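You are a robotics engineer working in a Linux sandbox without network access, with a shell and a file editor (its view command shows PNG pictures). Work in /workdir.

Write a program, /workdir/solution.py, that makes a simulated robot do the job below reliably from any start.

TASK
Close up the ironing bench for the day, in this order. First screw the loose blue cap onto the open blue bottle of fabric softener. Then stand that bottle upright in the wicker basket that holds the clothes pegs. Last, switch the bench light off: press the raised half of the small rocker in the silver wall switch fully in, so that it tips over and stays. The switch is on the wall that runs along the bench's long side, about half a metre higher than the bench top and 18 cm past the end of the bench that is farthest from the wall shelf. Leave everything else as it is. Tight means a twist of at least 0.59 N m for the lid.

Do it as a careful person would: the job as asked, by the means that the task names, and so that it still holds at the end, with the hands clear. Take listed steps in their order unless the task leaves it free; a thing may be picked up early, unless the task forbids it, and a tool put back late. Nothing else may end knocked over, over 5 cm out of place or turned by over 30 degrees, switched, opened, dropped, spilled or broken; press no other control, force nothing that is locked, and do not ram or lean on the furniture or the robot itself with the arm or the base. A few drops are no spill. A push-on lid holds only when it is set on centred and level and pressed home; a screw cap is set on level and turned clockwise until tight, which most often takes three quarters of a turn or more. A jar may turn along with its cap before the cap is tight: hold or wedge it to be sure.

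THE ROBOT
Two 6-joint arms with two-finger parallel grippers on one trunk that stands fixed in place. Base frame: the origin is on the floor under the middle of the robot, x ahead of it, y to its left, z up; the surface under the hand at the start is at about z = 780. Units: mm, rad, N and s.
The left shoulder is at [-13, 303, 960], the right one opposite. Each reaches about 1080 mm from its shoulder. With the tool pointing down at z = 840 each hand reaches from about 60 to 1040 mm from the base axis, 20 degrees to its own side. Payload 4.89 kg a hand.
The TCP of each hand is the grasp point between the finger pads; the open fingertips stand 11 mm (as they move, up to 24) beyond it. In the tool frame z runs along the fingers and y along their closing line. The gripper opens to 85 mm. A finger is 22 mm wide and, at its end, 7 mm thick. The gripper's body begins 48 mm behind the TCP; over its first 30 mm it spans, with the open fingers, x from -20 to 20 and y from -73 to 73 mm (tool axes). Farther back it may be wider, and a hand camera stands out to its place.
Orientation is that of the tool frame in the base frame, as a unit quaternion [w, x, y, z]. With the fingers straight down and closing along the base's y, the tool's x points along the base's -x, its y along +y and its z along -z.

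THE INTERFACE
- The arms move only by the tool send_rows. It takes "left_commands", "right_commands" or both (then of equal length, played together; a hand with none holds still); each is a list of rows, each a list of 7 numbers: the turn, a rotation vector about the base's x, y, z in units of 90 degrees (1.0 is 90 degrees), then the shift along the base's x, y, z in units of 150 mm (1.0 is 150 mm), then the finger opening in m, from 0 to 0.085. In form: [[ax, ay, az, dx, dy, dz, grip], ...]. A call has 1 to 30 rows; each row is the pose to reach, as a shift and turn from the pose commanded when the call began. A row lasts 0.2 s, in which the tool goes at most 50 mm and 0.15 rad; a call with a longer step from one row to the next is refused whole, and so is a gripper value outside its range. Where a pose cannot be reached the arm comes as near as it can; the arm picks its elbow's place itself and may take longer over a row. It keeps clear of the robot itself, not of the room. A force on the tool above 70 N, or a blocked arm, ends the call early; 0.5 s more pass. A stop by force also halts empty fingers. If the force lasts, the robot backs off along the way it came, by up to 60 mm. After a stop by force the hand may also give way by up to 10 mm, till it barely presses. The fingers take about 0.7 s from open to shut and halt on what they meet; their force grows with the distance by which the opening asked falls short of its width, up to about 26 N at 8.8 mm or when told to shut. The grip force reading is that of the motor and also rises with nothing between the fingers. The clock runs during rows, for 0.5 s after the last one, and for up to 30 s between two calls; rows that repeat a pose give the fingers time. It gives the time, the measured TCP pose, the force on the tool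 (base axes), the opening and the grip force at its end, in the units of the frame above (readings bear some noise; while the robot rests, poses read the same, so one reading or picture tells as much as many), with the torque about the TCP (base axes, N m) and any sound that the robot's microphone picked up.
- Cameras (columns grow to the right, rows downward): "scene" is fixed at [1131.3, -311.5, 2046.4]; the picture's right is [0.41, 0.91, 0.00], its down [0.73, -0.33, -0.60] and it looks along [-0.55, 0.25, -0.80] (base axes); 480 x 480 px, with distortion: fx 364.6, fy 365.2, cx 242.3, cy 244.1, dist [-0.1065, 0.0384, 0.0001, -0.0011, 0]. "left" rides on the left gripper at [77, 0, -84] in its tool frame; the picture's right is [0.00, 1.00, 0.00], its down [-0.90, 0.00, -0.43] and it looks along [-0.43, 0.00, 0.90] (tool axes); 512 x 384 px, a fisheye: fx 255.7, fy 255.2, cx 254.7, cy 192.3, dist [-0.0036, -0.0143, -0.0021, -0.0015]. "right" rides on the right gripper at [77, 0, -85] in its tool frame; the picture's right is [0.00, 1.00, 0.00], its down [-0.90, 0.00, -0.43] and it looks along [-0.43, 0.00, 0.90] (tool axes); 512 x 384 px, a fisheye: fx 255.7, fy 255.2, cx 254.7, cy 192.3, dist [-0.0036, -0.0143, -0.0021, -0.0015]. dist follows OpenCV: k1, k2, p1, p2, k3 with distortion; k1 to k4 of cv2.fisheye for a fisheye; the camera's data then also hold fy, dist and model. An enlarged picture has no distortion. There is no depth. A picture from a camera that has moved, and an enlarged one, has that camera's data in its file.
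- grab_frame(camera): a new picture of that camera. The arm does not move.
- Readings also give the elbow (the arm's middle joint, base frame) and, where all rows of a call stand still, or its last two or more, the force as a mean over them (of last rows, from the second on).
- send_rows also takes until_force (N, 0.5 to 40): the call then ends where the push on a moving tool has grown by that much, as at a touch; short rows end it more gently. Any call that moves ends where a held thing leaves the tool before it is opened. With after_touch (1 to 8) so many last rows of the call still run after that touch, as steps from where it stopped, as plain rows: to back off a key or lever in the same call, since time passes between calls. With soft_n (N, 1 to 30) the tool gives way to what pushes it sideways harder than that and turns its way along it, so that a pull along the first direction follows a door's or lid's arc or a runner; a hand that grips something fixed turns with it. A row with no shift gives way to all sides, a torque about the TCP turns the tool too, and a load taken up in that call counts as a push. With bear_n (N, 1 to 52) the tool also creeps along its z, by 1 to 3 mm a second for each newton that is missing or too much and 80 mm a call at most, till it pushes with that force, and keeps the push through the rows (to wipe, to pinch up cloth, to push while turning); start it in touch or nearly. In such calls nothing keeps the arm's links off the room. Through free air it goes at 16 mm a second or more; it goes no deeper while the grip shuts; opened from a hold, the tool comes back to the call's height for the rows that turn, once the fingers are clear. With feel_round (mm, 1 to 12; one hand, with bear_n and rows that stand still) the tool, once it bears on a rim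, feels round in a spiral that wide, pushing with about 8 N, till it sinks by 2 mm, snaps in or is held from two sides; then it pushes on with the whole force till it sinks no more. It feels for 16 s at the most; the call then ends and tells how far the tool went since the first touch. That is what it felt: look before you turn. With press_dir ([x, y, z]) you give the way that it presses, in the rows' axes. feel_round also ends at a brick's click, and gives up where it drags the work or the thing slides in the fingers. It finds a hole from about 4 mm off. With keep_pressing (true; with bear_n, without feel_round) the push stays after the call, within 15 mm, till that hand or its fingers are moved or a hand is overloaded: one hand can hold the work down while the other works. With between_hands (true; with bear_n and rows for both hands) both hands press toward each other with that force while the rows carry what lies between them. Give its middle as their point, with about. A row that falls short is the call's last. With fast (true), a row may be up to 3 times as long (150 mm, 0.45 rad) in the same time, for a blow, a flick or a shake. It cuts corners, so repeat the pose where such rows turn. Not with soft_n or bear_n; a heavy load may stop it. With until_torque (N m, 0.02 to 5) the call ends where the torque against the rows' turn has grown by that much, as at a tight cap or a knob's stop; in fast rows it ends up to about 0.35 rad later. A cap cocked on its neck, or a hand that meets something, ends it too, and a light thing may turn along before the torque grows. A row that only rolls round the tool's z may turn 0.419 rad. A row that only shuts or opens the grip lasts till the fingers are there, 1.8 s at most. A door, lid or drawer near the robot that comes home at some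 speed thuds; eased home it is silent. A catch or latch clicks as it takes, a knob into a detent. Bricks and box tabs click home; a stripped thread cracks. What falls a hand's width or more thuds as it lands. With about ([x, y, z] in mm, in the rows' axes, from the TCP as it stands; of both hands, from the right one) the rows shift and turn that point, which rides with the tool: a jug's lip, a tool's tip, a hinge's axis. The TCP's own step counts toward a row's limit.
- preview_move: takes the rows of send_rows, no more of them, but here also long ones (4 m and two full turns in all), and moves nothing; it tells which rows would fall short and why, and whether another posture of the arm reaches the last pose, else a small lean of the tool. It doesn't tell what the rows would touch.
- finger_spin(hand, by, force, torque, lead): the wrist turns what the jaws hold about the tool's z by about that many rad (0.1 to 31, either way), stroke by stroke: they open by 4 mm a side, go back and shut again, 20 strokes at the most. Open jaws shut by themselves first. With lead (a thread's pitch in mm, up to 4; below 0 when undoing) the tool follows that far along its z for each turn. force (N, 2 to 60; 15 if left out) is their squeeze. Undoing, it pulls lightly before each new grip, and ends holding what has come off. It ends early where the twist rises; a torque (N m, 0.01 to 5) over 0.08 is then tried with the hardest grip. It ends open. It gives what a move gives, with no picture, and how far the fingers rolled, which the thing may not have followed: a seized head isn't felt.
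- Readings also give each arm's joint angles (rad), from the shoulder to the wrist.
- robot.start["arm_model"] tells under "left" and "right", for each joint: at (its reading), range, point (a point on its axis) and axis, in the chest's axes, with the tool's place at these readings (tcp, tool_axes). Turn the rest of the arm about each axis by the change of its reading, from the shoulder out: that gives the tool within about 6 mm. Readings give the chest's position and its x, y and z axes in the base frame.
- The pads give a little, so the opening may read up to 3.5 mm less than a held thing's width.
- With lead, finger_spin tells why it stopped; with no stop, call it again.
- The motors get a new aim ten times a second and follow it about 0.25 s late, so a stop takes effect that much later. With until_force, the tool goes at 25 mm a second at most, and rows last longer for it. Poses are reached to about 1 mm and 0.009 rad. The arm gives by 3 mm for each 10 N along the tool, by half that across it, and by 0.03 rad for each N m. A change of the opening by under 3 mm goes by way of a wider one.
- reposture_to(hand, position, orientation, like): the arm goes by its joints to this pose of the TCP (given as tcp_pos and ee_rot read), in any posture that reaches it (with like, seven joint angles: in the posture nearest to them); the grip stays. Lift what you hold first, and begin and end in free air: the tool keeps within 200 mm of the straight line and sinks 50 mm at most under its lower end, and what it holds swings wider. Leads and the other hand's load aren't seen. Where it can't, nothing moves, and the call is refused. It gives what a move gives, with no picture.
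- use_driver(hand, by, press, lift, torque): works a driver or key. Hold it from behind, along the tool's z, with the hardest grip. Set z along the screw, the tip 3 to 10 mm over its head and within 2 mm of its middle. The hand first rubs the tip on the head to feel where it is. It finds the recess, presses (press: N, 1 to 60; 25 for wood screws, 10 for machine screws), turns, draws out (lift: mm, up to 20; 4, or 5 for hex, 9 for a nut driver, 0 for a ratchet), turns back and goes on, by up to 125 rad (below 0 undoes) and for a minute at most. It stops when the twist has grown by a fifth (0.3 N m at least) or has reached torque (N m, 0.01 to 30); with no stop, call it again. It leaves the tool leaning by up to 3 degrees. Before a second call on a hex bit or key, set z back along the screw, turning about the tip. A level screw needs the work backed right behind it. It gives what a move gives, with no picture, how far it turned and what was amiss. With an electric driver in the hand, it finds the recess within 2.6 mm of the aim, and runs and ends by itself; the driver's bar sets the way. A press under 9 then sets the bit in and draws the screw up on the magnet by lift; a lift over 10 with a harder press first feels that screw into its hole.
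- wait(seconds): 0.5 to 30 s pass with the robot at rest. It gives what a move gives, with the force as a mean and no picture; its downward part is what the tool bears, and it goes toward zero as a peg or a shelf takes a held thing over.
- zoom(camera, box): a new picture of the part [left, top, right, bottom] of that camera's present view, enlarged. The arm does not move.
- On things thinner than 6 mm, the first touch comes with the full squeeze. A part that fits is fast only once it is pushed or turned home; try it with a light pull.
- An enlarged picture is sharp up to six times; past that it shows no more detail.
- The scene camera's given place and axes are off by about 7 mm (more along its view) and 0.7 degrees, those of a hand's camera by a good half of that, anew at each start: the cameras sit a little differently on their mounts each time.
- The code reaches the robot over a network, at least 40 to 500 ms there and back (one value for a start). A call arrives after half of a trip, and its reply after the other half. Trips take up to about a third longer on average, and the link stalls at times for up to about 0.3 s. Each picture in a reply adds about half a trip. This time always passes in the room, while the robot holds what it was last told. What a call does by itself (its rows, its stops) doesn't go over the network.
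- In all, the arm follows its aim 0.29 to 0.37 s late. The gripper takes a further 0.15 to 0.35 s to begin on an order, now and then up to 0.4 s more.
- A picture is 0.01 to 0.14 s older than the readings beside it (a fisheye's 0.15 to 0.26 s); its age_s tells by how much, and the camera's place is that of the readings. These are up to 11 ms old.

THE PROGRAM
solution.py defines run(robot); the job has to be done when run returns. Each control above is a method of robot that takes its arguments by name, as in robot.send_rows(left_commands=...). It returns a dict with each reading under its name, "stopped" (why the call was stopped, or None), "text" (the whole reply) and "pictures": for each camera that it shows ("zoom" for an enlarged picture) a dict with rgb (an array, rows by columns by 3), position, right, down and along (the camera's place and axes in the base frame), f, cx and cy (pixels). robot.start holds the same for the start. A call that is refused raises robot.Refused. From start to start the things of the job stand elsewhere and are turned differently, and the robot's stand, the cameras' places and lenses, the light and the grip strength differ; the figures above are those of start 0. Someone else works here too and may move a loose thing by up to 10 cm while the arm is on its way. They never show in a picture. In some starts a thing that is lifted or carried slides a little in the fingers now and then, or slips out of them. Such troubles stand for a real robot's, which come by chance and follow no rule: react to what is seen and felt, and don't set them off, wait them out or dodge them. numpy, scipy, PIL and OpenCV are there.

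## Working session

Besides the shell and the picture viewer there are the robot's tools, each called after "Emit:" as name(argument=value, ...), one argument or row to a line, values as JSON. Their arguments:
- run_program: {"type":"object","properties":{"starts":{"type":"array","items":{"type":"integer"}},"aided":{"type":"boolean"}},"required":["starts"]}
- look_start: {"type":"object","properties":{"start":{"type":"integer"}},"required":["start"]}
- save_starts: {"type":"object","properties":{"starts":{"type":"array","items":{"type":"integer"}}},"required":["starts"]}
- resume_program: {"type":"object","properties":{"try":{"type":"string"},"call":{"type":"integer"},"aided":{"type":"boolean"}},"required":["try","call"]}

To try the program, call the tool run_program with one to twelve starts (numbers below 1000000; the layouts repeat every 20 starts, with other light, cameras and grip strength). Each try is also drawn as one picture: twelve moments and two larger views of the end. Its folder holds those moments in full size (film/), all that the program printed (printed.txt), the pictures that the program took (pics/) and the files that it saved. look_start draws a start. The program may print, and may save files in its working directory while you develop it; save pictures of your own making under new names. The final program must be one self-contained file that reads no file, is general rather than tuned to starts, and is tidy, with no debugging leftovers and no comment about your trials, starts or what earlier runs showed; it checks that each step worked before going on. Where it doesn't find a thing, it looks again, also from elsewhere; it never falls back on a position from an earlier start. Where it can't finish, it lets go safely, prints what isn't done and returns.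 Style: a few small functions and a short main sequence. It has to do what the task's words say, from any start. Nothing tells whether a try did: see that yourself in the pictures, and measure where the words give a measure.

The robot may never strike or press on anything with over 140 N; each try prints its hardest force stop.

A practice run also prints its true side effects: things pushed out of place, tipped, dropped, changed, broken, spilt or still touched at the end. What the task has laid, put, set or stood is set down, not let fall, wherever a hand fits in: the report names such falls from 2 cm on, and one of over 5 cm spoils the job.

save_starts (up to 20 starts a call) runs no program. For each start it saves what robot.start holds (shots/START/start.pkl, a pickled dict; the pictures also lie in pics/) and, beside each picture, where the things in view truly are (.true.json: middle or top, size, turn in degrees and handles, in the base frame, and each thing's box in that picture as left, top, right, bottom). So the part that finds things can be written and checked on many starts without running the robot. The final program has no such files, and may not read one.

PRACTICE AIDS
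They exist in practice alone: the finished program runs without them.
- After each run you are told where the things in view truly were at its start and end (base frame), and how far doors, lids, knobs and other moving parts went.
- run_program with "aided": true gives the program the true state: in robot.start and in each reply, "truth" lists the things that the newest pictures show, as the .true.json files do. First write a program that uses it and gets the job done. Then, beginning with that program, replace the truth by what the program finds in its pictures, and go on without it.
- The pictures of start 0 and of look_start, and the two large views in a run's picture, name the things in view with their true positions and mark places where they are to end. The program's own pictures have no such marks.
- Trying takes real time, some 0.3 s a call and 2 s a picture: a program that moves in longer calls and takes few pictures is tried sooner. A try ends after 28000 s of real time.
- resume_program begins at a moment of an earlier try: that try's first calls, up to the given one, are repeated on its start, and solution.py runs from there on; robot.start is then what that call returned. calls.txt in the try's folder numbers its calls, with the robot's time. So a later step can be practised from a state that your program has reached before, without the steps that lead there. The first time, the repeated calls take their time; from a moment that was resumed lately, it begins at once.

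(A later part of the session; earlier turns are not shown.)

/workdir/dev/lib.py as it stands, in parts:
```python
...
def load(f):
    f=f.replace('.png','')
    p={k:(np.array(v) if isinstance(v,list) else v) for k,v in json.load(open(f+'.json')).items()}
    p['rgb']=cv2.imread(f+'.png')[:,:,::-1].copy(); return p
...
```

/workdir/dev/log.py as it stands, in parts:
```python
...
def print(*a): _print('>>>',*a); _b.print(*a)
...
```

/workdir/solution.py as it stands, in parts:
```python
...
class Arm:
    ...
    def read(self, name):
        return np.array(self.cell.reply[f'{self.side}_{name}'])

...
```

Emit:
run_program(
  starts=[113,114,115,116,117,118,119,120,121,122,123,124],
)

```text
start 113: the program ran to its end; ended at 172 s after 105 calls; force stops 0; side effects: none; picture: runs/033_start113/film.png
truly, at the start (base frame, mm): fabric softener middle [680.0, -260.0, 918.0], turned 143.0 degrees; wicker basket middle [999.0, -274.0, 832.0], turned -135.0 degrees; bench light switch rocker middle [633.0, 378.0, 1343.0], turned to 7.0 degrees (shut -7.0, open 7.0)
truly, at the end (base frame, mm): fabric softener middle [997.0, -276.0, 936.0], turned 171.0 degrees; wicker basket middle [999.0, -274.0, 832.0], turned -135.0 degrees; bench light switch rocker middle [633.0, 378.0, 1343.0], turned to -7.0 degrees (shut -7.0, open 7.0)
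truly, parts that move: bench light switch rocker turns from -7 (shut) to 7 (open) degrees: 7 at the start, -7 to 7 on the way, -7 at the end
The cap is tight: 0.87 N m.
The bottle stands in the basket.
The light is off.

start 114: the program ran to its end; ended at 219 s after 132 calls; force stops 0; side effects: none; picture: runs/033_start114/film.png
truly, at the start (base frame, mm): fabric softener middle [662.0, -334.0, 918.0], turned 5.0 degrees; wicker basket middle [833.0, -202.0, 832.0], turned -29.0 degrees; bench light switch rocker middle [633.0, 378.0, 1343.0], turned to 7.0 degrees (shut -7.0, open 7.0)
truly, at the end (base frame, mm): fabric softener middle [831.0, -207.0, 936.0], turned 19.0 degrees; wicker basket middle [833.0, -202.0, 832.0], turned -29.0 degrees; bench light switch rocker middle [633.0, 378.0, 1343.0], turned to -7.0 degrees (shut -7.0, open 7.0)
truly, parts that move: bench light switch rocker turns from -7 (shut) to 7 (open) degrees: 7 at the start, -7 to 7 on the way, -7 at the end
The cap is tight: 0.88 N m.
Trouble: the bottle has slid too far in the fingers.
The bottle stands in the basket.
The light is off.

start 115: the program ran to its end; ended at 242 s after 158 calls; force stops 0; side effects: none; picture: runs/033_start115/film.png
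truly, at the start (base frame, mm): fabric softener middle [838.0, -483.0, 918.0], turned -125.0 degrees; wicker basket middle [900.0, -199.0, 832.0], turned -128.0 degrees; bench light switch rocker middle [633.0, 378.0, 1343.0], turned to 7.0 degrees (shut -7.0, open 7.0)
truly, at the end (base frame, mm): fabric softener middle [906.0, -200.0, 936.0], turned 4.0 degrees; wicker basket middle [900.0, -199.0, 832.0], turned -128.0 degrees; bench light switch rocker middle [633.0, 378.0, 1343.0], turned to -7.0 degrees (shut -7.0, open 7.0)
truly, parts that move: bench light switch rocker turns from -7 (shut) to 7 (open) degrees: 7 at the start, -7 to 7 on the way, -7 at the end
The cap is tight: 0.86 N m.
Trouble: stopped in row 9 (right hand): the held thing left the tool; the commanded pose is now the measured one.
The bottle stands in the basket.
The light is off.

start 116: the program ran to its end; ended at 203 s after 134 calls; force stops 0; side effects: none; picture: runs/033_start116/film.png
truly, at the start (base frame, mm): fabric softener middle [701.0, -258.0, 918.0], turned -135.0 degrees; wicker basket middle [943.0, -189.0, 832.0], turned -21.0 degrees; bench light switch rocker middle [633.0, 378.0, 1343.0], turned to 7.0 degrees (shut -7.0, open 7.0)
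truly, at the end (base frame, mm): fabric softener middle [940.0, -187.0, 936.0], turned -68.0 degrees; wicker basket middle [943.0, -189.0, 832.0], turned -21.0 degrees; bench light switch rocker middle [633.0, 378.0, 1343.0], turned to -7.0 degrees (shut -7.0, open 7.0)
truly, parts that move: bench light switch rocker turns from -7 (shut) to 7 (open) degrees: 7 at the start, -7 to 7 on the way, -7 at the end
The cap is tight: 0.84 N m.
The bottle stands in the basket.
The light is off.

start 117: the program ran to its end; ended at 198 s after 107 calls; force stops 0; side effects: none; picture: runs/033_start117/film.png
truly, at the start (base frame, mm): fabric softener middle [714.0, -313.0, 918.0], turned 137.0 degrees; wicker basket middle [859.0, -127.0, 832.0], turned -98.0 degrees; bench light switch rocker middle [668.0, 342.0, 1343.0], turned to 7.0 degrees (shut -7.0, open 7.0)
truly, at the end (base frame, mm): fabric softener middle [858.0, -131.0, 936.0], turned 136.0 degrees; wicker basket middle [859.0, -127.0, 832.0], turned -98.0 degrees; bench light switch rocker middle [668.0, 342.0, 1343.0], turned to -7.0 degrees (shut -7.0, open 7.0)
truly, parts that move: bench light switch rocker turns from -7 (shut) to 7 (open) degrees: 7 at the start, -7 to 7 on the way, -7 at the end
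The cap is tight: 0.83 N m.
The bottle stands in the basket.
The light is off.

start 118: the program ran to its end; ended at 217 s after 133 calls; force stops 0; side effects: none; picture: runs/033_start118/film.png
truly, at the start (base frame, mm): fabric softener middle [781.0, -397.0, 918.0], turned 17.0 degrees; wicker basket middle [953.0, -199.0, 832.0], turned -78.0 degrees; bench light switch rocker middle [633.0, 378.0, 1343.0], turned to 7.0 degrees (shut -7.0, open 7.0)
truly, at the end (base frame, mm): fabric softener middle [950.0, -197.0, 936.0], turned -35.0 degrees; wicker basket middle [953.0, -199.0, 832.0], turned -78.0 degrees; bench light switch rocker middle [633.0, 378.0, 1343.0], turned to -7.0 degrees (shut -7.0, open 7.0)
truly, parts that move: bench light switch rocker turns from -7 (shut) to 7 (open) degrees: 7 at the start, -7 to 7 on the way, -7 at the end
The cap is tight: 0.84 N m.
The bottle stands in the basket.
The light is off.

start 119: the program ran to its end; ended at 279 s after 144 calls; force stops 0; side effects: none; picture: runs/033_start119/film.png
truly, at the start (base frame, mm): fabric softener middle [915.0, 189.0, 918.0], turned -39.0 degrees; wicker basket middle [695.0, 385.0, 832.0], turned 80.0 degrees; bench light switch rocker middle [180.0, 665.0, 1343.0], turned to 7.0 degrees (shut -7.0, open 7.0)
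truly, at the end (base frame, mm): fabric softener middle [686.0, 385.0, 936.0], turned 37.0 degrees; wicker basket middle [695.0, 385.0, 832.0], turned 80.0 degrees; bench light switch rocker middle [180.0, 665.0, 1343.0], turned to -7.0 degrees (shut -7.0, open 7.0)
truly, parts that move: bench light switch rocker turns from -7 (shut) to 7 (open) degrees: 7 at the start, -7 to 7 on the way, -7 at the end
The cap is tight: 0.82 N m.
The bottle stands in the basket.
The light is off.

start 120: the program ran to its end; ended at 227 s after 125 calls; force stops 0; side effects: none; picture: runs/033_start120/film.png
truly, at the start (base frame, mm): fabric softener middle [815.0, -483.0, 918.0], turned 63.0 degrees; wicker basket middle [793.0, -203.0, 832.0], turned -140.0 degrees; bench light switch rocker middle [633.0, 378.0, 1343.0], turned to 7.0 degrees (shut -7.0, open 7.0)
truly, at the end (base frame, mm): fabric softener middle [794.0, -203.0, 936.0], turned 93.0 degrees; wicker basket middle [793.0, -203.0, 832.0], turned -140.0 degrees; bench light switch rocker middle [633.0, 378.0, 1343.0], turned to -7.0 degrees (shut -7.0, open 7.0)
truly, parts that move: bench light switch rocker turns from -7 (shut) to 7 (open) degrees: 7 at the start, -7 to 7 on the way, -7 at the end
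The cap is tight: 0.89 N m.
The bottle stands in the basket.
The light is off.

start 121: the program ran to its end; ended at 180 s after 103 calls; force stops 0; side effects: none; picture: runs/033_start121/film.png
truly, at the start (base frame, mm): fabric softener middle [690.0, -357.0, 918.0], turned -74.0 degrees; wicker basket middle [856.0, -243.0, 832.0], turned 148.0 degrees; bench light switch rocker middle [633.0, 378.0, 1343.0], turned to 7.0 degrees (shut -7.0, open 7.0)
truly, at the end (base frame, mm): fabric softener middle [852.0, -244.0, 936.0], turned -92.0 degrees; wicker basket middle [856.0, -243.0, 832.0], turned 148.0 degrees; bench light switch rocker middle [633.0, 378.0, 1343.0], turned to -7.0 degrees (shut -7.0, open 7.0)
truly, parts that move: bench light switch rocker turns from -7 (shut) to 7 (open) degrees: 7 at the start, -7 to 7 on the way, -7 at the end
The cap is tight: 0.82 N m.
The bottle stands in the basket.
The light is off.

start 122: the program ran to its end; ended at 201 s after 123 calls; force stops 0; side effects: none; picture: runs/033_start122/film.png
truly, at the start (base frame, mm): fabric softener middle [784.0, -469.0, 918.0], turned 111.0 degrees; wicker basket middle [861.0, -228.0, 832.0], turned -35.0 degrees; bench light switch rocker middle [633.0, 378.0, 1343.0], turned to 7.0 degrees (shut -7.0, open 7.0)
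truly, at the end (base frame, mm): fabric softener middle [857.0, -233.0, 936.0], turned 98.0 degrees; wicker basket middle [861.0, -228.0, 832.0], turned -35.0 degrees; bench light switch rocker middle [633.0, 378.0, 1343.0], turned to -7.0 degrees (shut -7.0, open 7.0)
truly, parts that move: bench light switch rocker turns from -7 (shut) to 7 (open) degrees: 7 at the start, -7 to 7 on the way, -7 at the end
The cap is tight: 0.88 N m.
The bottle stands in the basket.
The light is off.

start 123: the program ran to its end; ended at 200 s after 121 calls; force stops 0; side effects: none; picture: runs/033_start123/film.png
truly, at the start (base frame, mm): fabric softener middle [798.0, -401.0, 918.0], turned -10.0 degrees; wicker basket middle [1020.0, -178.0, 832.0], turned 145.0 degrees; bench light switch rocker middle [633.0, 378.0, 1343.0], turned to 7.0 degrees (shut -7.0, open 7.0)
truly, at the end (base frame, mm): fabric softener middle [1011.0, -179.0, 936.0], turned -78.0 degrees; wicker basket middle [1020.0, -178.0, 832.0], turned 145.0 degrees; bench light switch rocker middle [633.0, 378.0, 1343.0], turned to -7.0 degrees (shut -7.0, open 7.0)
truly, parts that move: bench light switch rocker turns from -7 (shut) to 7 (open) degrees: 7 at the start, -7 to 7 on the way, -7 at the end
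The cap is tight: 0.83 N m.
The bottle stands in the basket.
The light is off.

start 124: the program ran to its end; ended at 211 s after 121 calls; force stops 0; side effects: none; picture: runs/033_start124/film.png
truly, at the start (base frame, mm): fabric softener middle [742.0, -357.0, 918.0], turned 54.0 degrees; wicker basket middle [950.0, -197.0, 832.0], turned 92.0 degrees; bench light switch rocker middle [633.0, 378.0, 1343.0], turned to 7.0 degrees (shut -7.0, open 7.0)
truly, at the end (base frame, mm): fabric softener middle [953.0, -201.0, 936.0], turned 137.0 degrees; wicker basket middle [950.0, -197.0, 832.0], turned 92.0 degrees; bench light switch rocker middle [633.0, 378.0, 1343.0], turned to -7.0 degrees (shut -7.0, open 7.0)
truly, parts that move: bench light switch rocker turns from -7 (shut) to 7 (open) degrees: 7 at the start, -7 to 7 on the way, -7 at the end
The cap is tight: 0.89 N m.
The bottle stands in the basket.
The light is off.
```

View /workdir/runs/033_start115/film.png

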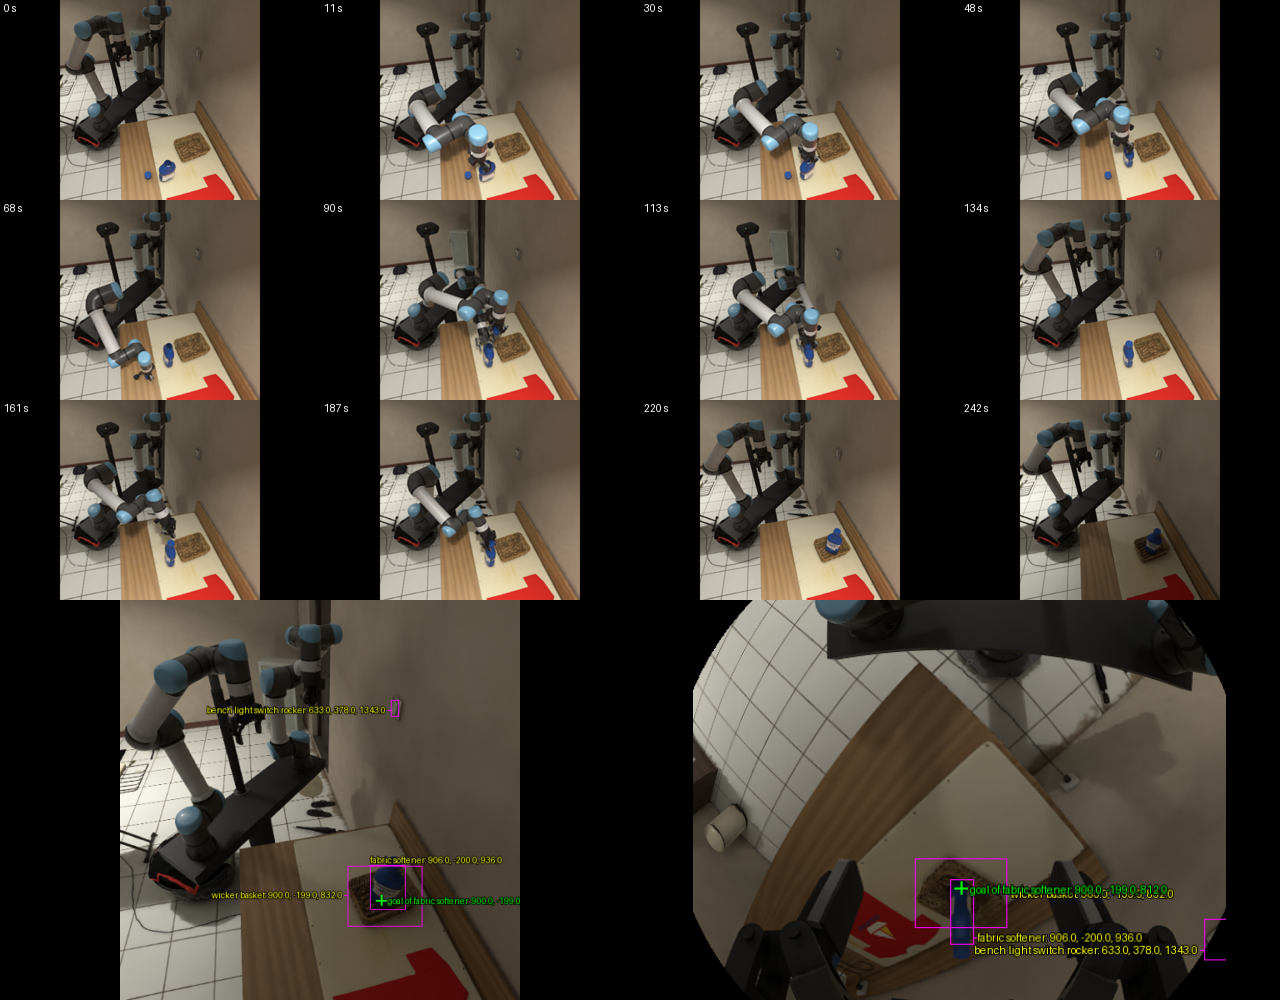

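View /workdir/runs/033_start114/film.png

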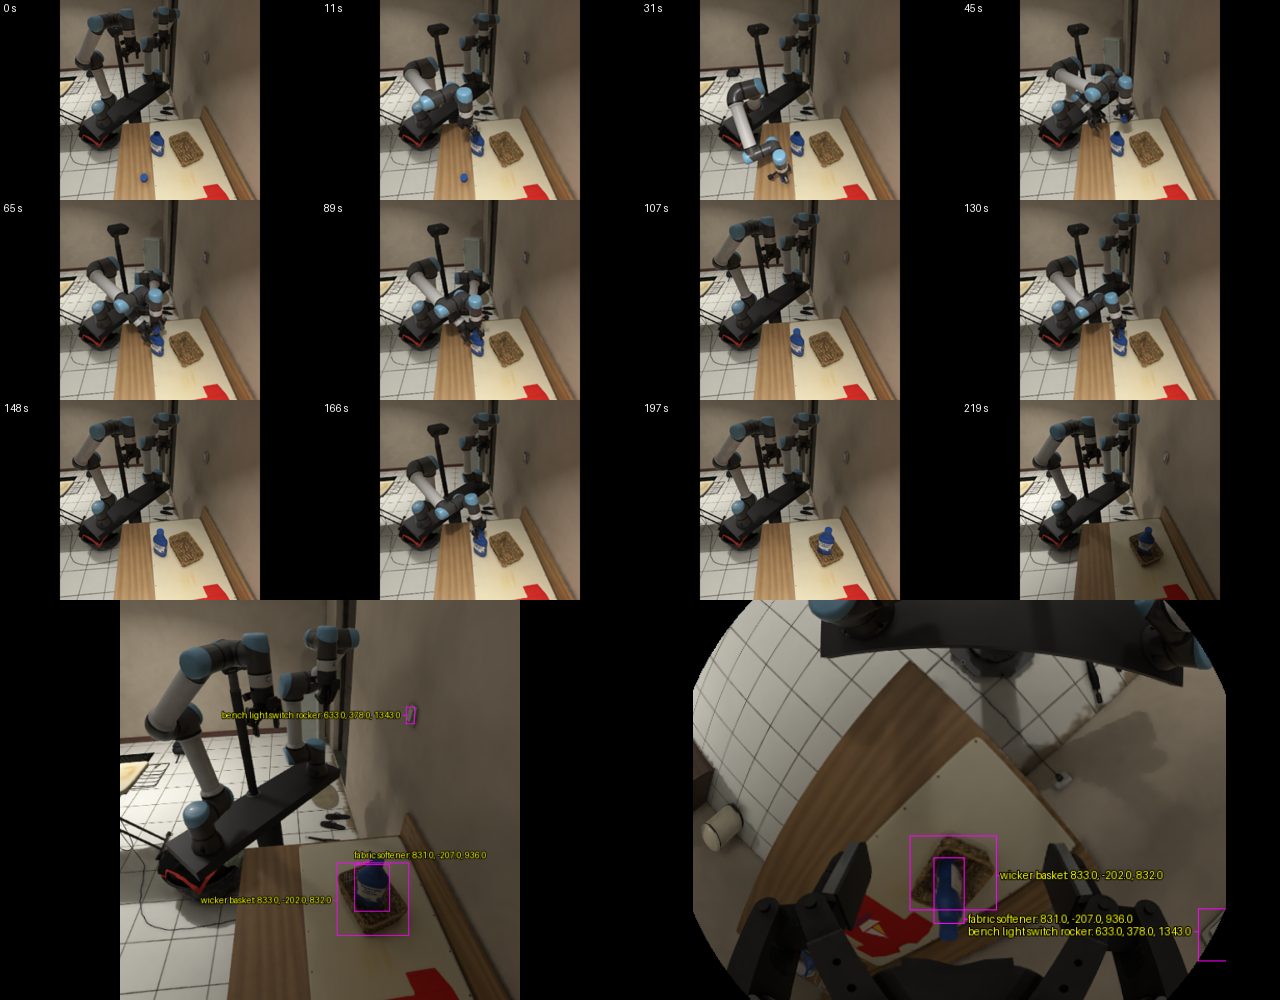

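```bash
cd /workdir && ls runs/033_start115 && cat runs/033_start115/printed.txt && sed -n 60,125p runs/033_start115/calls.txt | cut -c1-220
```

```text
calls.txt
film
film.png
pics
printed.txt
solution.py
The cap is tight: 0.86 N m.
Trouble: stopped in row 9 (right hand): the held thing left the tool; the commanded pose is now the measured one.
The bottle stands in the basket.
The light is off.
60 90.3 s send_rows
61 92.4 s send_rows
62 92.5 s zoom
63 92.8 s zoom
64 96.3 s send_rows
65 99.4 s send_rows
66 106.1 s send_rows
67 107.9 s send_rows
68 109.0 s send_rows
69 110.4 s send_rows
70 111.5 s send_rows
71 112.7 s send_rows
72 113.8 s send_rows
73 114.9 s send_rows
74 116.1 s send_rows
75 118.2 s send_rows
76 120.3 s send_rows
77 122.2 s send_rows
78 125.0 s send_rows
79 125.1 s preview_move
80 129.6 s send_rows
81 129.8 s preview_move
82 134.1 s send_rows
83 134.2 s grab_frame
84 134.4 s zoom
85 134.8 s zoom
86 135.1 s preview_move
87 139.0 s send_rows
88 139.1 s zoom
89 139.7 s preview_move
90 142.5 s send_rows
91 142.7 s zoom
92 143.3 s preview_move
93 144.8 s send_rows
94 145.0 s zoom
95 145.6 s preview_move
96 147.1 s send_rows
97 151.4 s send_rows
98 153.8 s send_rows
99 153.9 s zoom
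100 154.2 s zoom
101 155.9 s send_rows
102 156.0 s zoom
103 158.1 s send_rows
104 158.2 s zoom
105 160.7 s send_rows
106 163.2 s send_rows
107 163.3 s preview_move
108 167.4 s send_rows
109 167.6 s grab_frame
110 167.8 s zoom
111 168.1 s zoom
112 168.4 s preview_move
113 172.4 s send_rows
114 172.5 s zoom
115 173.0 s preview_move
116 175.8 s send_rows
117 175.9 s zoom
118 176.5 s preview_move
119 178.0 s send_rows
120 178.1 s zoom
121 178.6 s preview_move
122 180.2 s send_rows
123 184.5 s send_rows
124 186.8 s send_rows
125 187.0 s zoom
```

```bash
cd /workdir && ls runs/033_start115/pics | head -80; ls runs/033_start115/film; cmp solution.py runs/033_start115/solution.py && echo same
```

```text
000_left.json
000_left.png
000_right.json
000_right.png
000_scene.json
000_scene.png
006_scene.json
006_scene.png
007_zoom.json
007_zoom.png
008_zoom.json
008_zoom.png
009_zoom.json
009_zoom.png
013_zoom.json
013_zoom.png
019_zoom.json
019_zoom.png
020_zoom.json
020_zoom.png
022_zoom.json
022_zoom.png
026_zoom.json
026_zoom.png
029_zoom.json
029_zoom.png
032_zoom.json
032_zoom.png
035_zoom.json
035_zoom.png
045_zoom.json
045_zoom.png
049_zoom.json
049_zoom.png
052_zoom.json
052_zoom.png
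059_zoom.json
059_zoom.png
064_zoom.json
064_zoom.png
070_zoom.json
070_zoom.png
072_zoom.json
072_zoom.png
076_zoom.json
076_zoom.png
077_zoom.json
077_zoom.png
102_scene.json
102_scene.png
103_zoom.json
103_zoom.png
104_zoom.json
104_zoom.png
107_zoom.json
107_zoom.png
111_zoom.json
111_zoom.png
114_zoom.json
114_zoom.png
120_zoom.json
120_zoom.png
121_zoom.json
121_zoom.png
123_zoom.json
123_zoom.png
125_zoom.json
125_zoom.png
131_scene.json
131_scene.png
132_zoom.json
132_zoom.png
133_zoom.json
133_zoom.png
136_zoom.json
136_zoom.png
139_zoom.json
139_zoom.png
143_zoom.json
143_zoom.png
00_0s.png
01_11s.png
02_30s.png
03_48s.png
04_68s.png
05_90s.png
06_113s.png
07_134s.png
08_161s.png
09_187s.png
10_220s.png
11_242s.png
same
```

Emit:
run_program(
  starts=[125,126,127,128,129,130,131,132,133,134,135,136],
)

```text
start 125: the program ran to its end; ended at 216 s after 127 calls; force stops 0; side effects: none; picture: runs/034_start125/film.png
truly, at the start (base frame, mm): fabric softener middle [840.0, -489.0, 918.0], turned -154.0 degrees; wicker basket middle [817.0, -133.0, 832.0], turned 128.0 degrees; bench light switch rocker middle [633.0, 378.0, 1343.0], turned to 7.0 degrees (shut -7.0, open 7.0)
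truly, at the end (base frame, mm): fabric softener middle [813.0, -136.0, 936.0], turned 177.0 degrees; wicker basket middle [817.0, -133.0, 832.0], turned 128.0 degrees; bench light switch rocker middle [633.0, 378.0, 1343.0], turned to -7.0 degrees (shut -7.0, open 7.0)
truly, parts that move: bench light switch rocker turns from -7 (shut) to 7 (open) degrees: 7 at the start, -7 to 7 on the way, -7 at the end
The cap is tight: 0.83 N m.
The bottle stands in the basket.
The light is off.

start 126: the program ran to its end; ended at 186 s after 109 calls; force stops 0; side effects: none; picture: runs/034_start126/film.png
truly, at the start (base frame, mm): fabric softener middle [675.0, -289.0, 918.0], turned 96.0 degrees; wicker basket middle [925.0, -195.0, 832.0], turned 75.0 degrees; bench light switch rocker middle [668.0, 342.0, 1343.0], turned to 7.0 degrees (shut -7.0, open 7.0)
truly, at the end (base frame, mm): fabric softener middle [923.0, -197.0, 936.0], turned 109.0 degrees; wicker basket middle [925.0, -195.0, 832.0], turned 75.0 degrees; bench light switch rocker middle [668.0, 342.0, 1343.0], turned to -7.0 degrees (shut -7.0, open 7.0)
truly, parts that move: bench light switch rocker turns from -7 (shut) to 7 (open) degrees: 7 at the start, -7 to 7 on the way, -7 at the end
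The cap is tight: 0.82 N m.
The bottle stands in the basket.
The light is off.

start 127: the program ran to its end; ended at 252 s after 125 calls; force stops 0; side effects: none; picture: runs/034_start127/film.png
truly, at the start (base frame, mm): fabric softener middle [674.0, 299.0, 918.0], turned -177.0 degrees; wicker basket middle [638.0, 524.0, 832.0], turned 115.0 degrees; bench light switch rocker middle [130.0, 715.0, 1343.0], turned to 7.0 degrees (shut -7.0, open 7.0)
truly, at the end (base frame, mm): fabric softener middle [635.0, 525.0, 936.0], turned 162.0 degrees; wicker basket middle [638.0, 524.0, 832.0], turned 115.0 degrees; bench light switch rocker middle [130.0, 715.0, 1343.0], turned to -7.0 degrees (shut -7.0, open 7.0)
truly, parts that move: bench light switch rocker turns from -7 (shut) to 7 (open) degrees: 7 at the start, -7 to 7 on the way, -7 at the end
The cap is tight: 0.85 N m.
The bottle stands in the basket.
The light is off.

start 128: the program ran to its end; ended at 205 s after 108 calls; force stops 0; side effects: none; picture: runs/034_start128/film.png
truly, at the start (base frame, mm): fabric softener middle [748.0, -400.0, 918.0], turned 112.0 degrees; wicker basket middle [1040.0, -274.0, 832.0], turned 51.0 degrees; bench light switch rocker middle [668.0, 342.0, 1343.0], turned to 7.0 degrees (shut -7.0, open 7.0)
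truly, at the end (base frame, mm): fabric softener middle [1035.0, -271.0, 936.0], turned 96.0 degrees; wicker basket middle [1040.0, -274.0, 832.0], turned 51.0 degrees; bench light switch rocker middle [668.0, 342.0, 1343.0], turned to -7.0 degrees (shut -7.0, open 7.0)
truly, parts that move: bench light switch rocker turns from -7 (shut) to 7 (open) degrees: 7 at the start, -7 to 7 on the way, -7 at the end
The cap is tight: 0.83 N m.
The bottle stands in the basket.
The light is off.

start 129: the program ran to its end; ended at 252 s after 136 calls; force stops 0; side effects: none; picture: runs/034_start129/film.png
truly, at the start (base frame, mm): fabric softener middle [713.0, -341.0, 918.0], turned 6.0 degrees; wicker basket middle [919.0, -102.0, 832.0], turned 145.0 degrees; bench light switch rocker middle [668.0, 342.0, 1343.0], turned to 7.0 degrees (shut -7.0, open 7.0)
truly, at the end (base frame, mm): fabric softener middle [911.0, -106.0, 936.0], turned 7.0 degrees; wicker basket middle [919.0, -102.0, 832.0], turned 145.0 degrees; bench light switch rocker middle [668.0, 342.0, 1343.0], turned to -7.0 degrees (shut -7.0, open 7.0)
truly, parts that move: bench light switch rocker turns from -7 (shut) to 7 (open) degrees: 7 at the start, -7 to 7 on the way, -7 at the end
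The cap is tight: 0.82 N m.
The bottle stands in the basket.
The light is off.

start 130: the program ran to its end; ended at 282 s after 152 calls; force stops 0; side effects: none; picture: runs/034_start130/film.png
truly, at the start (base frame, mm): fabric softener middle [919.0, 189.0, 918.0], turned -95.0 degrees; wicker basket middle [839.0, 415.0, 832.0], turned -165.0 degrees; bench light switch rocker middle [180.0, 665.0, 1343.0], turned to 7.0 degrees (shut -7.0, open 7.0)
truly, at the end (base frame, mm): fabric softener middle [841.0, 401.0, 936.0], turned -104.0 degrees; wicker basket middle [839.0, 415.0, 832.0], turned -165.0 degrees; bench light switch rocker middle [180.0, 665.0, 1343.0], turned to -7.0 degrees (shut -7.0, open 7.0)
truly, parts that move: bench light switch rocker turns from -7 (shut) to 7 (open) degrees: 7 at the start, -7 to 7 on the way, -7 at the end
The cap is tight: 0.83 N m.
The bottle stands in the basket.
The light is off.

start 131: the program ran to its end; ended at 251 s after 134 calls; force stops 0; side effects: none; picture: runs/034_start131/film.png
truly, at the start (base frame, mm): fabric softener middle [812.0, -415.0, 918.0], turned -42.0 degrees; wicker basket middle [1025.0, -234.0, 832.0], turned 96.0 degrees; bench light switch rocker middle [668.0, 342.0, 1343.0], turned to 7.0 degrees (shut -7.0, open 7.0)
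truly, at the end (base frame, mm): fabric softener middle [1033.0, -230.0, 936.0], turned -39.0 degrees; wicker basket middle [1025.0, -234.0, 832.0], turned 96.0 degrees; bench light switch rocker middle [668.0, 342.0, 1343.0], turned to -7.0 degrees (shut -7.0, open 7.0)
truly, parts that move: bench light switch rocker turns from -7 (shut) to 7 (open) degrees: 7 at the start, -7 to 7 on the way, -7 at the end
The cap is tight: 0.83 N m.
The bottle stands in the basket.
The light is off.

start 132: the program ran to its end; ended at 255 s after 143 calls; force stops 0; side effects: none; picture: runs/034_start132/film.png
truly, at the start (base frame, mm): fabric softener middle [926.0, 197.0, 918.0], turned -46.0 degrees; wicker basket middle [804.0, 459.0, 832.0], turned 180.0 degrees; bench light switch rocker middle [180.0, 665.0, 1343.0], turned to 7.0 degrees (shut -7.0, open 7.0)
truly, at the end (base frame, mm): fabric softener middle [802.0, 458.0, 936.0], turned 53.0 degrees; wicker basket middle [804.0, 459.0, 832.0], turned 180.0 degrees; bench light switch rocker middle [180.0, 665.0, 1343.0], turned to -7.0 degrees (shut -7.0, open 7.0)
truly, parts that move: bench light switch rocker turns from -7 (shut) to 7 (open) degrees: 7 at the start, -7 to 7 on the way, -7 at the end
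The cap is tight: 0.89 N m.
The bottle stands in the basket.
The light is off.

start 133: the program ran to its end; ended at 230 s after 109 calls; force stops 0; side effects: none; picture: runs/034_start133/film.png
truly, at the start (base frame, mm): fabric softener middle [680.0, -260.0, 918.0], turned 143.0 degrees; wicker basket middle [999.0, -274.0, 832.0], turned -135.0 degrees; bench light switch rocker middle [633.0, 378.0, 1343.0], turned to 7.0 degrees (shut -7.0, open 7.0)
truly, at the end (base frame, mm): fabric softener middle [993.0, -280.0, 936.0], turned 170.0 degrees; wicker basket middle [999.0, -274.0, 832.0], turned -135.0 degrees; bench light switch rocker middle [633.0, 378.0, 1343.0], turned to -7.0 degrees (shut -7.0, open 7.0)
truly, parts that move: bench light switch rocker turns from -7 (shut) to 7 (open) degrees: 7 at the start, -7 to 7 on the way, -7 at the end
The cap is tight: 0.89 N m.
The bottle stands in the basket.
The light is off.

start 134: the program ran to its end; ended at 199 s after 105 calls; force stops 0; side effects: none; picture: runs/034_start134/film.png
truly, at the start (base frame, mm): fabric softener middle [662.0, -334.0, 918.0], turned 6.0 degrees; wicker basket middle [833.0, -202.0, 832.0], turned -29.0 degrees; bench light switch rocker middle [633.0, 378.0, 1343.0], turned to 7.0 degrees (shut -7.0, open 7.0)
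truly, at the end (base frame, mm): fabric softener middle [828.0, -203.0, 936.0], turned 19.0 degrees; wicker basket middle [833.0, -202.0, 832.0], turned -28.0 degrees; bench light switch rocker middle [633.0, 378.0, 1343.0], turned to -7.0 degrees (shut -7.0, open 7.0)
truly, parts that move: bench light switch rocker turns from -7 (shut) to 7 (open) degrees: 7 at the start, -7 to 7 on the way, -7 at the end
The cap is tight: 0.87 N m.
The bottle stands in the basket.
The light is off.

start 135: the program ran to its end; ended at 258 s after 156 calls; force stops 0; side effects: none; picture: runs/034_start135/film.png
truly, at the start (base frame, mm): fabric softener middle [838.0, -483.0, 918.0], turned -125.0 degrees; wicker basket middle [900.0, -199.0, 832.0], turned -128.0 degrees; bench light switch rocker middle [633.0, 378.0, 1343.0], turned to 7.0 degrees (shut -7.0, open 7.0)
truly, at the end (base frame, mm): fabric softener middle [896.0, -207.0, 936.0], turned -92.0 degrees; wicker basket middle [900.0, -199.0, 832.0], turned -128.0 degrees; bench light switch rocker middle [633.0, 378.0, 1343.0], turned to -7.0 degrees (shut -7.0, open 7.0)
truly, parts that move: bench light switch rocker turns from -7 (shut) to 7 (open) degrees: 7 at the start, -7 to 7 on the way, -7 at the end
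The cap is tight: 0.84 N m.
The bottle stands in the basket.
The light is off.

start 136: the program ran to its end; ended at 208 s after 128 calls; force stops 0; side effects: none; picture: runs/034_start136/film.png
truly, at the start (base frame, mm): fabric softener middle [701.0, -258.0, 918.0], turned -135.0 degrees; wicker basket middle [943.0, -189.0, 832.0], turned -21.0 degrees; bench light switch rocker middle [633.0, 378.0, 1343.0], turned to 7.0 degrees (shut -7.0, open 7.0)
truly, at the end (base frame, mm): fabric softener middle [940.0, -193.0, 936.0], turned -68.0 degrees; wicker basket middle [943.0, -189.0, 832.0], turned -21.0 degrees; bench light switch rocker middle [633.0, 378.0, 1343.0], turned to -7.0 degrees (shut -7.0, open 7.0)
truly, parts that move: bench light switch rocker turns from -7 (shut) to 7 (open) degrees: 7 at the start, -7 to 7 on the way, -7 at the end
The cap is tight: 0.85 N m.
The bottle stands in the basket.
The light is off.
```

```bash
cd /workdir && python -c "
from PIL import Image
import json
d='runs/033_start115/'
fs=['pics/120_zoom.png','pics/125_zoom.png','film/08_161s.png','pics/131_scene.png','pics/132_zoom.png']
ims=[Image.open(d+f).convert('RGB') for f in fs]
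ims=[i.resize((int(i.width*360/i.height),360)) for i in ims]
W=sum(i.width for i in ims); o=Image.new('RGB',(W,360)); x=0
for i in ims: o.paste(i,(x,0)); x+=i.width
o.save('/tmp/slip115.png')
for f in ('120','125'): print(json.load(open(d+'pics/'+f+'_zoom.json'))['position'])
"
```

```text
[683.2, -366.1, 1060.1]
[690.4, -360.3, 1067.5]
```

View /tmp/slip115.png

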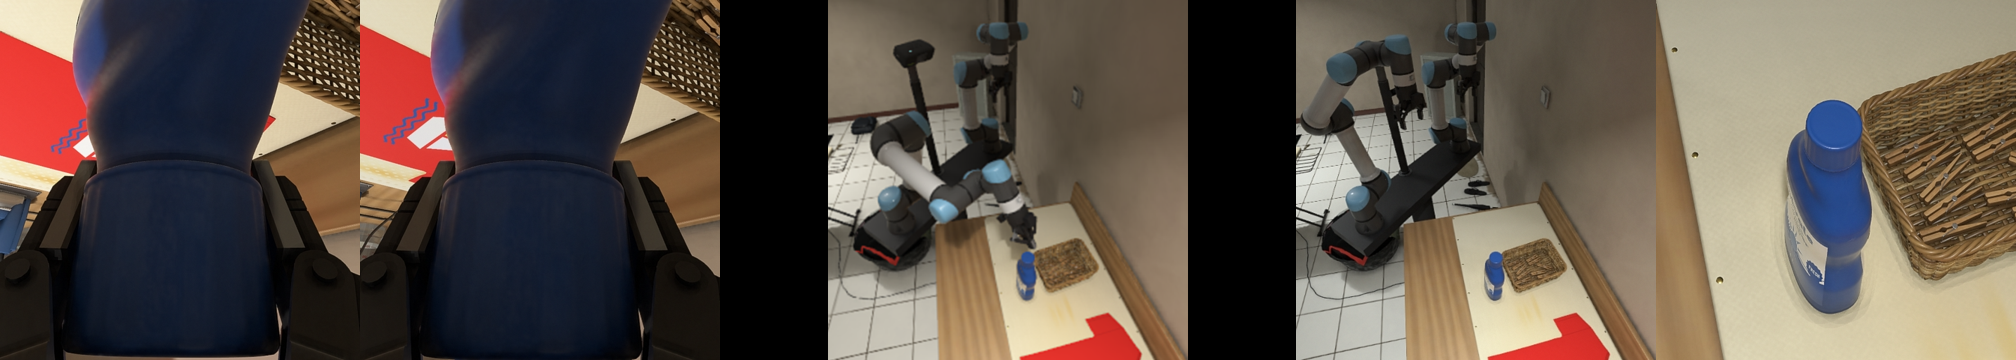

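Emit:
run_program(
  starts=[1007,2019,3330,4452,5561,6683,7705,88828,99931,123454,654316,777778],
)

```text
start 1007: the program ran to its end; ended at 245 s after 133 calls; force stops 0; side effects: none; picture: runs/035_start1007/film.png
truly, at the start (base frame, mm): fabric softener middle [674.0, 299.0, 918.0], turned -177.0 degrees; wicker basket middle [638.0, 524.0, 832.0], turned 115.0 degrees; bench light switch rocker middle [130.0, 715.0, 1343.0], turned to 7.0 degrees (shut -7.0, open 7.0)
truly, at the end (base frame, mm): fabric softener middle [641.0, 516.0, 936.0], turned 164.0 degrees; wicker basket middle [638.0, 524.0, 832.0], turned 115.0 degrees; bench light switch rocker middle [130.0, 715.0, 1343.0], turned to -7.0 degrees (shut -7.0, open 7.0)
truly, parts that move: bench light switch rocker turns from -7 (shut) to 7 (open) degrees: 7 at the start, -7 to 7 on the way, -7 at the end
The cap is tight: 0.82 N m.
The bottle stands in the basket.
The light is off.

start 2019: the program ran to its end; ended at 254 s after 145 calls; force stops 0; side effects: none; picture: runs/035_start2019/film.png
truly, at the start (base frame, mm): fabric softener middle [915.0, 189.0, 918.0], turned -39.0 degrees; wicker basket middle [695.0, 385.0, 832.0], turned 80.0 degrees; bench light switch rocker middle [180.0, 665.0, 1343.0], turned to 7.0 degrees (shut -7.0, open 7.0)
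truly, at the end (base frame, mm): fabric softener middle [683.0, 392.0, 936.0], turned 32.0 degrees; wicker basket middle [695.0, 385.0, 832.0], turned 80.0 degrees; bench light switch rocker middle [180.0, 665.0, 1343.0], turned to -7.0 degrees (shut -7.0, open 7.0)
truly, parts that move: bench light switch rocker turns from -7 (shut) to 7 (open) degrees: 7 at the start, -7 to 7 on the way, -7 at the end
The cap is tight: 0.90 N m.
The bottle stands in the basket.
The light is off.

start 3330: the program ran to its end; ended at 321 s after 144 calls; force stops 0; side effects: none; picture: runs/035_start3330/film.png
truly, at the start (base frame, mm): fabric softener middle [919.0, 189.0, 918.0], turned -95.0 degrees; wicker basket middle [839.0, 415.0, 832.0], turned -165.0 degrees; bench light switch rocker middle [180.0, 665.0, 1343.0], turned to 7.0 degrees (shut -7.0, open 7.0)
truly, at the end (base frame, mm): fabric softener middle [837.0, 417.0, 936.0], turned -115.0 degrees; wicker basket middle [839.0, 415.0, 832.0], turned -165.0 degrees; bench light switch rocker middle [180.0, 665.0, 1343.0], turned to -7.0 degrees (shut -7.0, open 7.0)
truly, parts that move: bench light switch rocker turns from -7 (shut) to 7 (open) degrees: 7 at the start, -7 to 7 on the way, -7 at the end
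The cap is tight: 0.89 N m.
The bottle stands in the basket.
The light is off.

start 4452: the program ran to its end; ended at 315 s after 144 calls; force stops 0; side effects: none; picture: runs/035_start4452/film.png
truly, at the start (base frame, mm): fabric softener middle [926.0, 197.0, 918.0], turned -46.0 degrees; wicker basket middle [804.0, 459.0, 832.0], turned 180.0 degrees; bench light switch rocker middle [180.0, 665.0, 1343.0], turned to 7.0 degrees (shut -7.0, open 7.0)
truly, at the end (base frame, mm): fabric softener middle [803.0, 457.0, 936.0], turned 52.0 degrees; wicker basket middle [804.0, 459.0, 832.0], turned 180.0 degrees; bench light switch rocker middle [180.0, 665.0, 1343.0], turned to -7.0 degrees (shut -7.0, open 7.0)
truly, parts that move: bench light switch rocker turns from -7 (shut) to 7 (open) degrees: 7 at the start, -7 to 7 on the way, -7 at the end
The cap is tight: 0.84 N m.
The bottle stands in the basket.
The light is off.

start 5561: the program ran to its end; ended at 188 s after 104 calls; force stops 0; side effects: none; picture: runs/035_start5561/film.png
truly, at the start (base frame, mm): fabric softener middle [690.0, -357.0, 918.0], turned -74.0 degrees; wicker basket middle [856.0, -243.0, 832.0], turned 148.0 degrees; bench light switch rocker middle [633.0, 378.0, 1343.0], turned to 7.0 degrees (shut -7.0, open 7.0)
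truly, at the end (base frame, mm): fabric softener middle [863.0, -251.0, 936.0], turned -77.0 degrees; wicker basket middle [856.0, -243.0, 832.0], turned 148.0 degrees; bench light switch rocker middle [633.0, 378.0, 1343.0], turned to -7.0 degrees (shut -7.0, open 7.0)
truly, parts that move: bench light switch rocker turns from -7 (shut) to 7 (open) degrees: 7 at the start, -7 to 7 on the way, -7 at the end
The cap is tight: 0.84 N m.
The bottle stands in the basket.
The light is off.

start 6683: the program ran to its end; ended at 215 s after 130 calls; force stops 0; side effects: none; picture: runs/035_start6683/film.png
truly, at the start (base frame, mm): fabric softener middle [798.0, -401.0, 918.0], turned -10.0 degrees; wicker basket middle [1020.0, -178.0, 832.0], turned 145.0 degrees; bench light switch rocker middle [633.0, 378.0, 1343.0], turned to 7.0 degrees (shut -7.0, open 7.0)
truly, at the end (base frame, mm): fabric softener middle [1014.0, -181.0, 936.0], turned -84.0 degrees; wicker basket middle [1020.0, -178.0, 832.0], turned 145.0 degrees; bench light switch rocker middle [633.0, 378.0, 1343.0], turned to -7.0 degrees (shut -7.0, open 7.0)
truly, parts that move: bench light switch rocker turns from -7 (shut) to 7 (open) degrees: 7 at the start, -7 to 7 on the way, -7 at the end
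The cap is tight: 0.85 N m.
The bottle stands in the basket.
The light is off.

start 7705: the program ran to its end; ended at 220 s after 131 calls; force stops 0; side effects: none; picture: runs/035_start7705/film.png
truly, at the start (base frame, mm): fabric softener middle [840.0, -489.0, 918.0], turned -154.0 degrees; wicker basket middle [817.0, -133.0, 832.0], turned 128.0 degrees; bench light switch rocker middle [633.0, 378.0, 1343.0], turned to 7.0 degrees (shut -7.0, open 7.0)
truly, at the end (base frame, mm): fabric softener middle [819.0, -133.0, 936.0], turned 169.0 degrees; wicker basket middle [817.0, -133.0, 832.0], turned 128.0 degrees; bench light switch rocker middle [633.0, 378.0, 1343.0], turned to -7.0 degrees (shut -7.0, open 7.0)
truly, parts that move: bench light switch rocker turns from -7 (shut) to 7 (open) degrees: 7 at the start, -7 to 7 on the way, -7 at the end
The cap is tight: 0.88 N m.
The bottle stands in the basket.
The light is off.

start 88828: the program ran to its end; ended at 219 s after 111 calls; force stops 0; side effects: none; picture: runs/035_start88828/film.png
truly, at the start (base frame, mm): fabric softener middle [748.0, -400.0, 918.0], turned 112.0 degrees; wicker basket middle [1040.0, -274.0, 832.0], turned 51.0 degrees; bench light switch rocker middle [668.0, 342.0, 1343.0], turned to 7.0 degrees (shut -7.0, open 7.0)
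truly, at the end (base frame, mm): fabric softener middle [1037.0, -278.0, 936.0], turned 98.0 degrees; wicker basket middle [1040.0, -274.0, 832.0], turned 51.0 degrees; bench light switch rocker middle [668.0, 342.0, 1343.0], turned to -7.0 degrees (shut -7.0, open 7.0)
truly, parts that move: bench light switch rocker turns from -7 (shut) to 7 (open) degrees: 7 at the start, -7 to 7 on the way, -7 at the end
The cap is tight: 0.87 N m.
The bottle stands in the basket.
The light is off.

start 99931: the program ran to its end; ended at 205 s after 130 calls; force stops 0; side effects: none; picture: runs/035_start99931/film.png
truly, at the start (base frame, mm): fabric softener middle [812.0, -415.0, 918.0], turned -42.0 degrees; wicker basket middle [1025.0, -234.0, 832.0], turned 96.0 degrees; bench light switch rocker middle [668.0, 342.0, 1343.0], turned to 7.0 degrees (shut -7.0, open 7.0)
truly, at the end (base frame, mm): fabric softener middle [1020.0, -229.0, 936.0], turned -47.0 degrees; wicker basket middle [1025.0, -234.0, 832.0], turned 96.0 degrees; bench light switch rocker middle [668.0, 342.0, 1343.0], turned to -7.0 degrees (shut -7.0, open 7.0)
truly, parts that move: bench light switch rocker turns from -7 (shut) to 7 (open) degrees: 7 at the start, -7 to 7 on the way, -7 at the end
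The cap is tight: 0.87 N m.
The bottle stands in the basket.
The light is off.

start 123454: the program ran to its end; ended at 204 s after 113 calls; force stops 0; side effects: none; picture: runs/035_start123454/film.png
truly, at the start (base frame, mm): fabric softener middle [662.0, -334.0, 918.0], turned 6.0 degrees; wicker basket middle [833.0, -202.0, 832.0], turned -29.0 degrees; bench light switch rocker middle [633.0, 378.0, 1343.0], turned to 7.0 degrees (shut -7.0, open 7.0)
truly, at the end (base frame, mm): fabric softener middle [828.0, -204.0, 936.0], turned 20.0 degrees; wicker basket middle [833.0, -202.0, 832.0], turned -28.0 degrees; bench light switch rocker middle [633.0, 378.0, 1343.0], turned to -7.0 degrees (shut -7.0, open 7.0)
truly, parts that move: bench light switch rocker turns from -7 (shut) to 7 (open) degrees: 7 at the start, -7 to 7 on the way, -7 at the end
The cap is tight: 0.86 N m.
The bottle stands in the basket.
The light is off.

start 654316: the program ran to its end; ended at 241 s after 131 calls; force stops 0; side effects: none; picture: runs/035_start654316/film.png
truly, at the start (base frame, mm): fabric softener middle [701.0, -258.0, 918.0], turned -135.0 degrees; wicker basket middle [943.0, -189.0, 832.0], turned -21.0 degrees; bench light switch rocker middle [633.0, 378.0, 1343.0], turned to 7.0 degrees (shut -7.0, open 7.0)
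truly, at the end (base frame, mm): fabric softener middle [943.0, -195.0, 936.0], turned -70.0 degrees; wicker basket middle [943.0, -189.0, 832.0], turned -21.0 degrees; bench light switch rocker middle [633.0, 378.0, 1343.0], turned to -7.0 degrees (shut -7.0, open 7.0)
truly, parts that move: bench light switch rocker turns from -7 (shut) to 7 (open) degrees: 7 at the start, -7 to 7 on the way, -7 at the end
The cap is tight: 0.83 N m.
The bottle stands in the basket.
The light is off.

start 777778: the program ran to its end; ended at 222 s after 135 calls; force stops 0; side effects: none; picture: runs/035_start777778/film.png
truly, at the start (base frame, mm): fabric softener middle [781.0, -397.0, 918.0], turned 17.0 degrees; wicker basket middle [953.0, -199.0, 832.0], turned -78.0 degrees; bench light switch rocker middle [633.0, 378.0, 1343.0], turned to 7.0 degrees (shut -7.0, open 7.0)
truly, at the end (base frame, mm): fabric softener middle [956.0, -202.0, 936.0], turned -36.0 degrees; wicker basket middle [953.0, -199.0, 832.0], turned -78.0 degrees; bench light switch rocker middle [633.0, 378.0, 1343.0], turned to -7.0 degrees (shut -7.0, open 7.0)
truly, parts that move: bench light switch rocker turns from -7 (shut) to 7 (open) degrees: 7 at the start, -7 to 7 on the way, -7 at the end
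The cap is tight: 0.82 N m.
The bottle stands in the basket.
The light is off.
```

```bash
cd /workdir && python - <<'E'
import glob,re
from PIL import Image, ImageDraw, ImageOps
ds=sorted(glob.glob('runs/03[345]_start*'))
o=Image.new('RGB',(9*220,4*260))
for k,d in enumerate(ds):
    im=Image.open(sorted(glob.glob(d+'/film/11_*'))[0]).convert('RGB')
    w,h=im.size; x=(w-h)//2
    im=ImageOps.autocontrast(im.crop((x,0,x+h,h))).resize((220,220))
    o.paste(im,(k%9*220,k//9*260+20)); ImageDraw.Draw(o).text((k%9*220+4,k//9*260+4),d[9:])
o.save('/tmp/ends.png')
t=[float(re.search(r'tight: ([\d.]+)',open(d+'/printed.txt').read()).group(1)) for d in ds]
print(len(ds),min(t),max(t),len({int(d.split('start')[1])%20 for d in ds}))
E
grep -H -E "Trouble|Not done|While" runs/03[345]_start*/printed.txt; for d in runs/03[345]_start*; do cmp solution.py $d/solution.py; done; grep -n -E "open\(|pickle|truth|\.save" solution.py
```

```text
36 0.82 0.9 20
runs/033_start114/printed.txt:Trouble: the bottle has slid too far in the fingers.
runs/033_start115/printed.txt:Trouble: stopped in row 9 (right hand): the held thing left the tool; the commanded pose is now the measured one.
```

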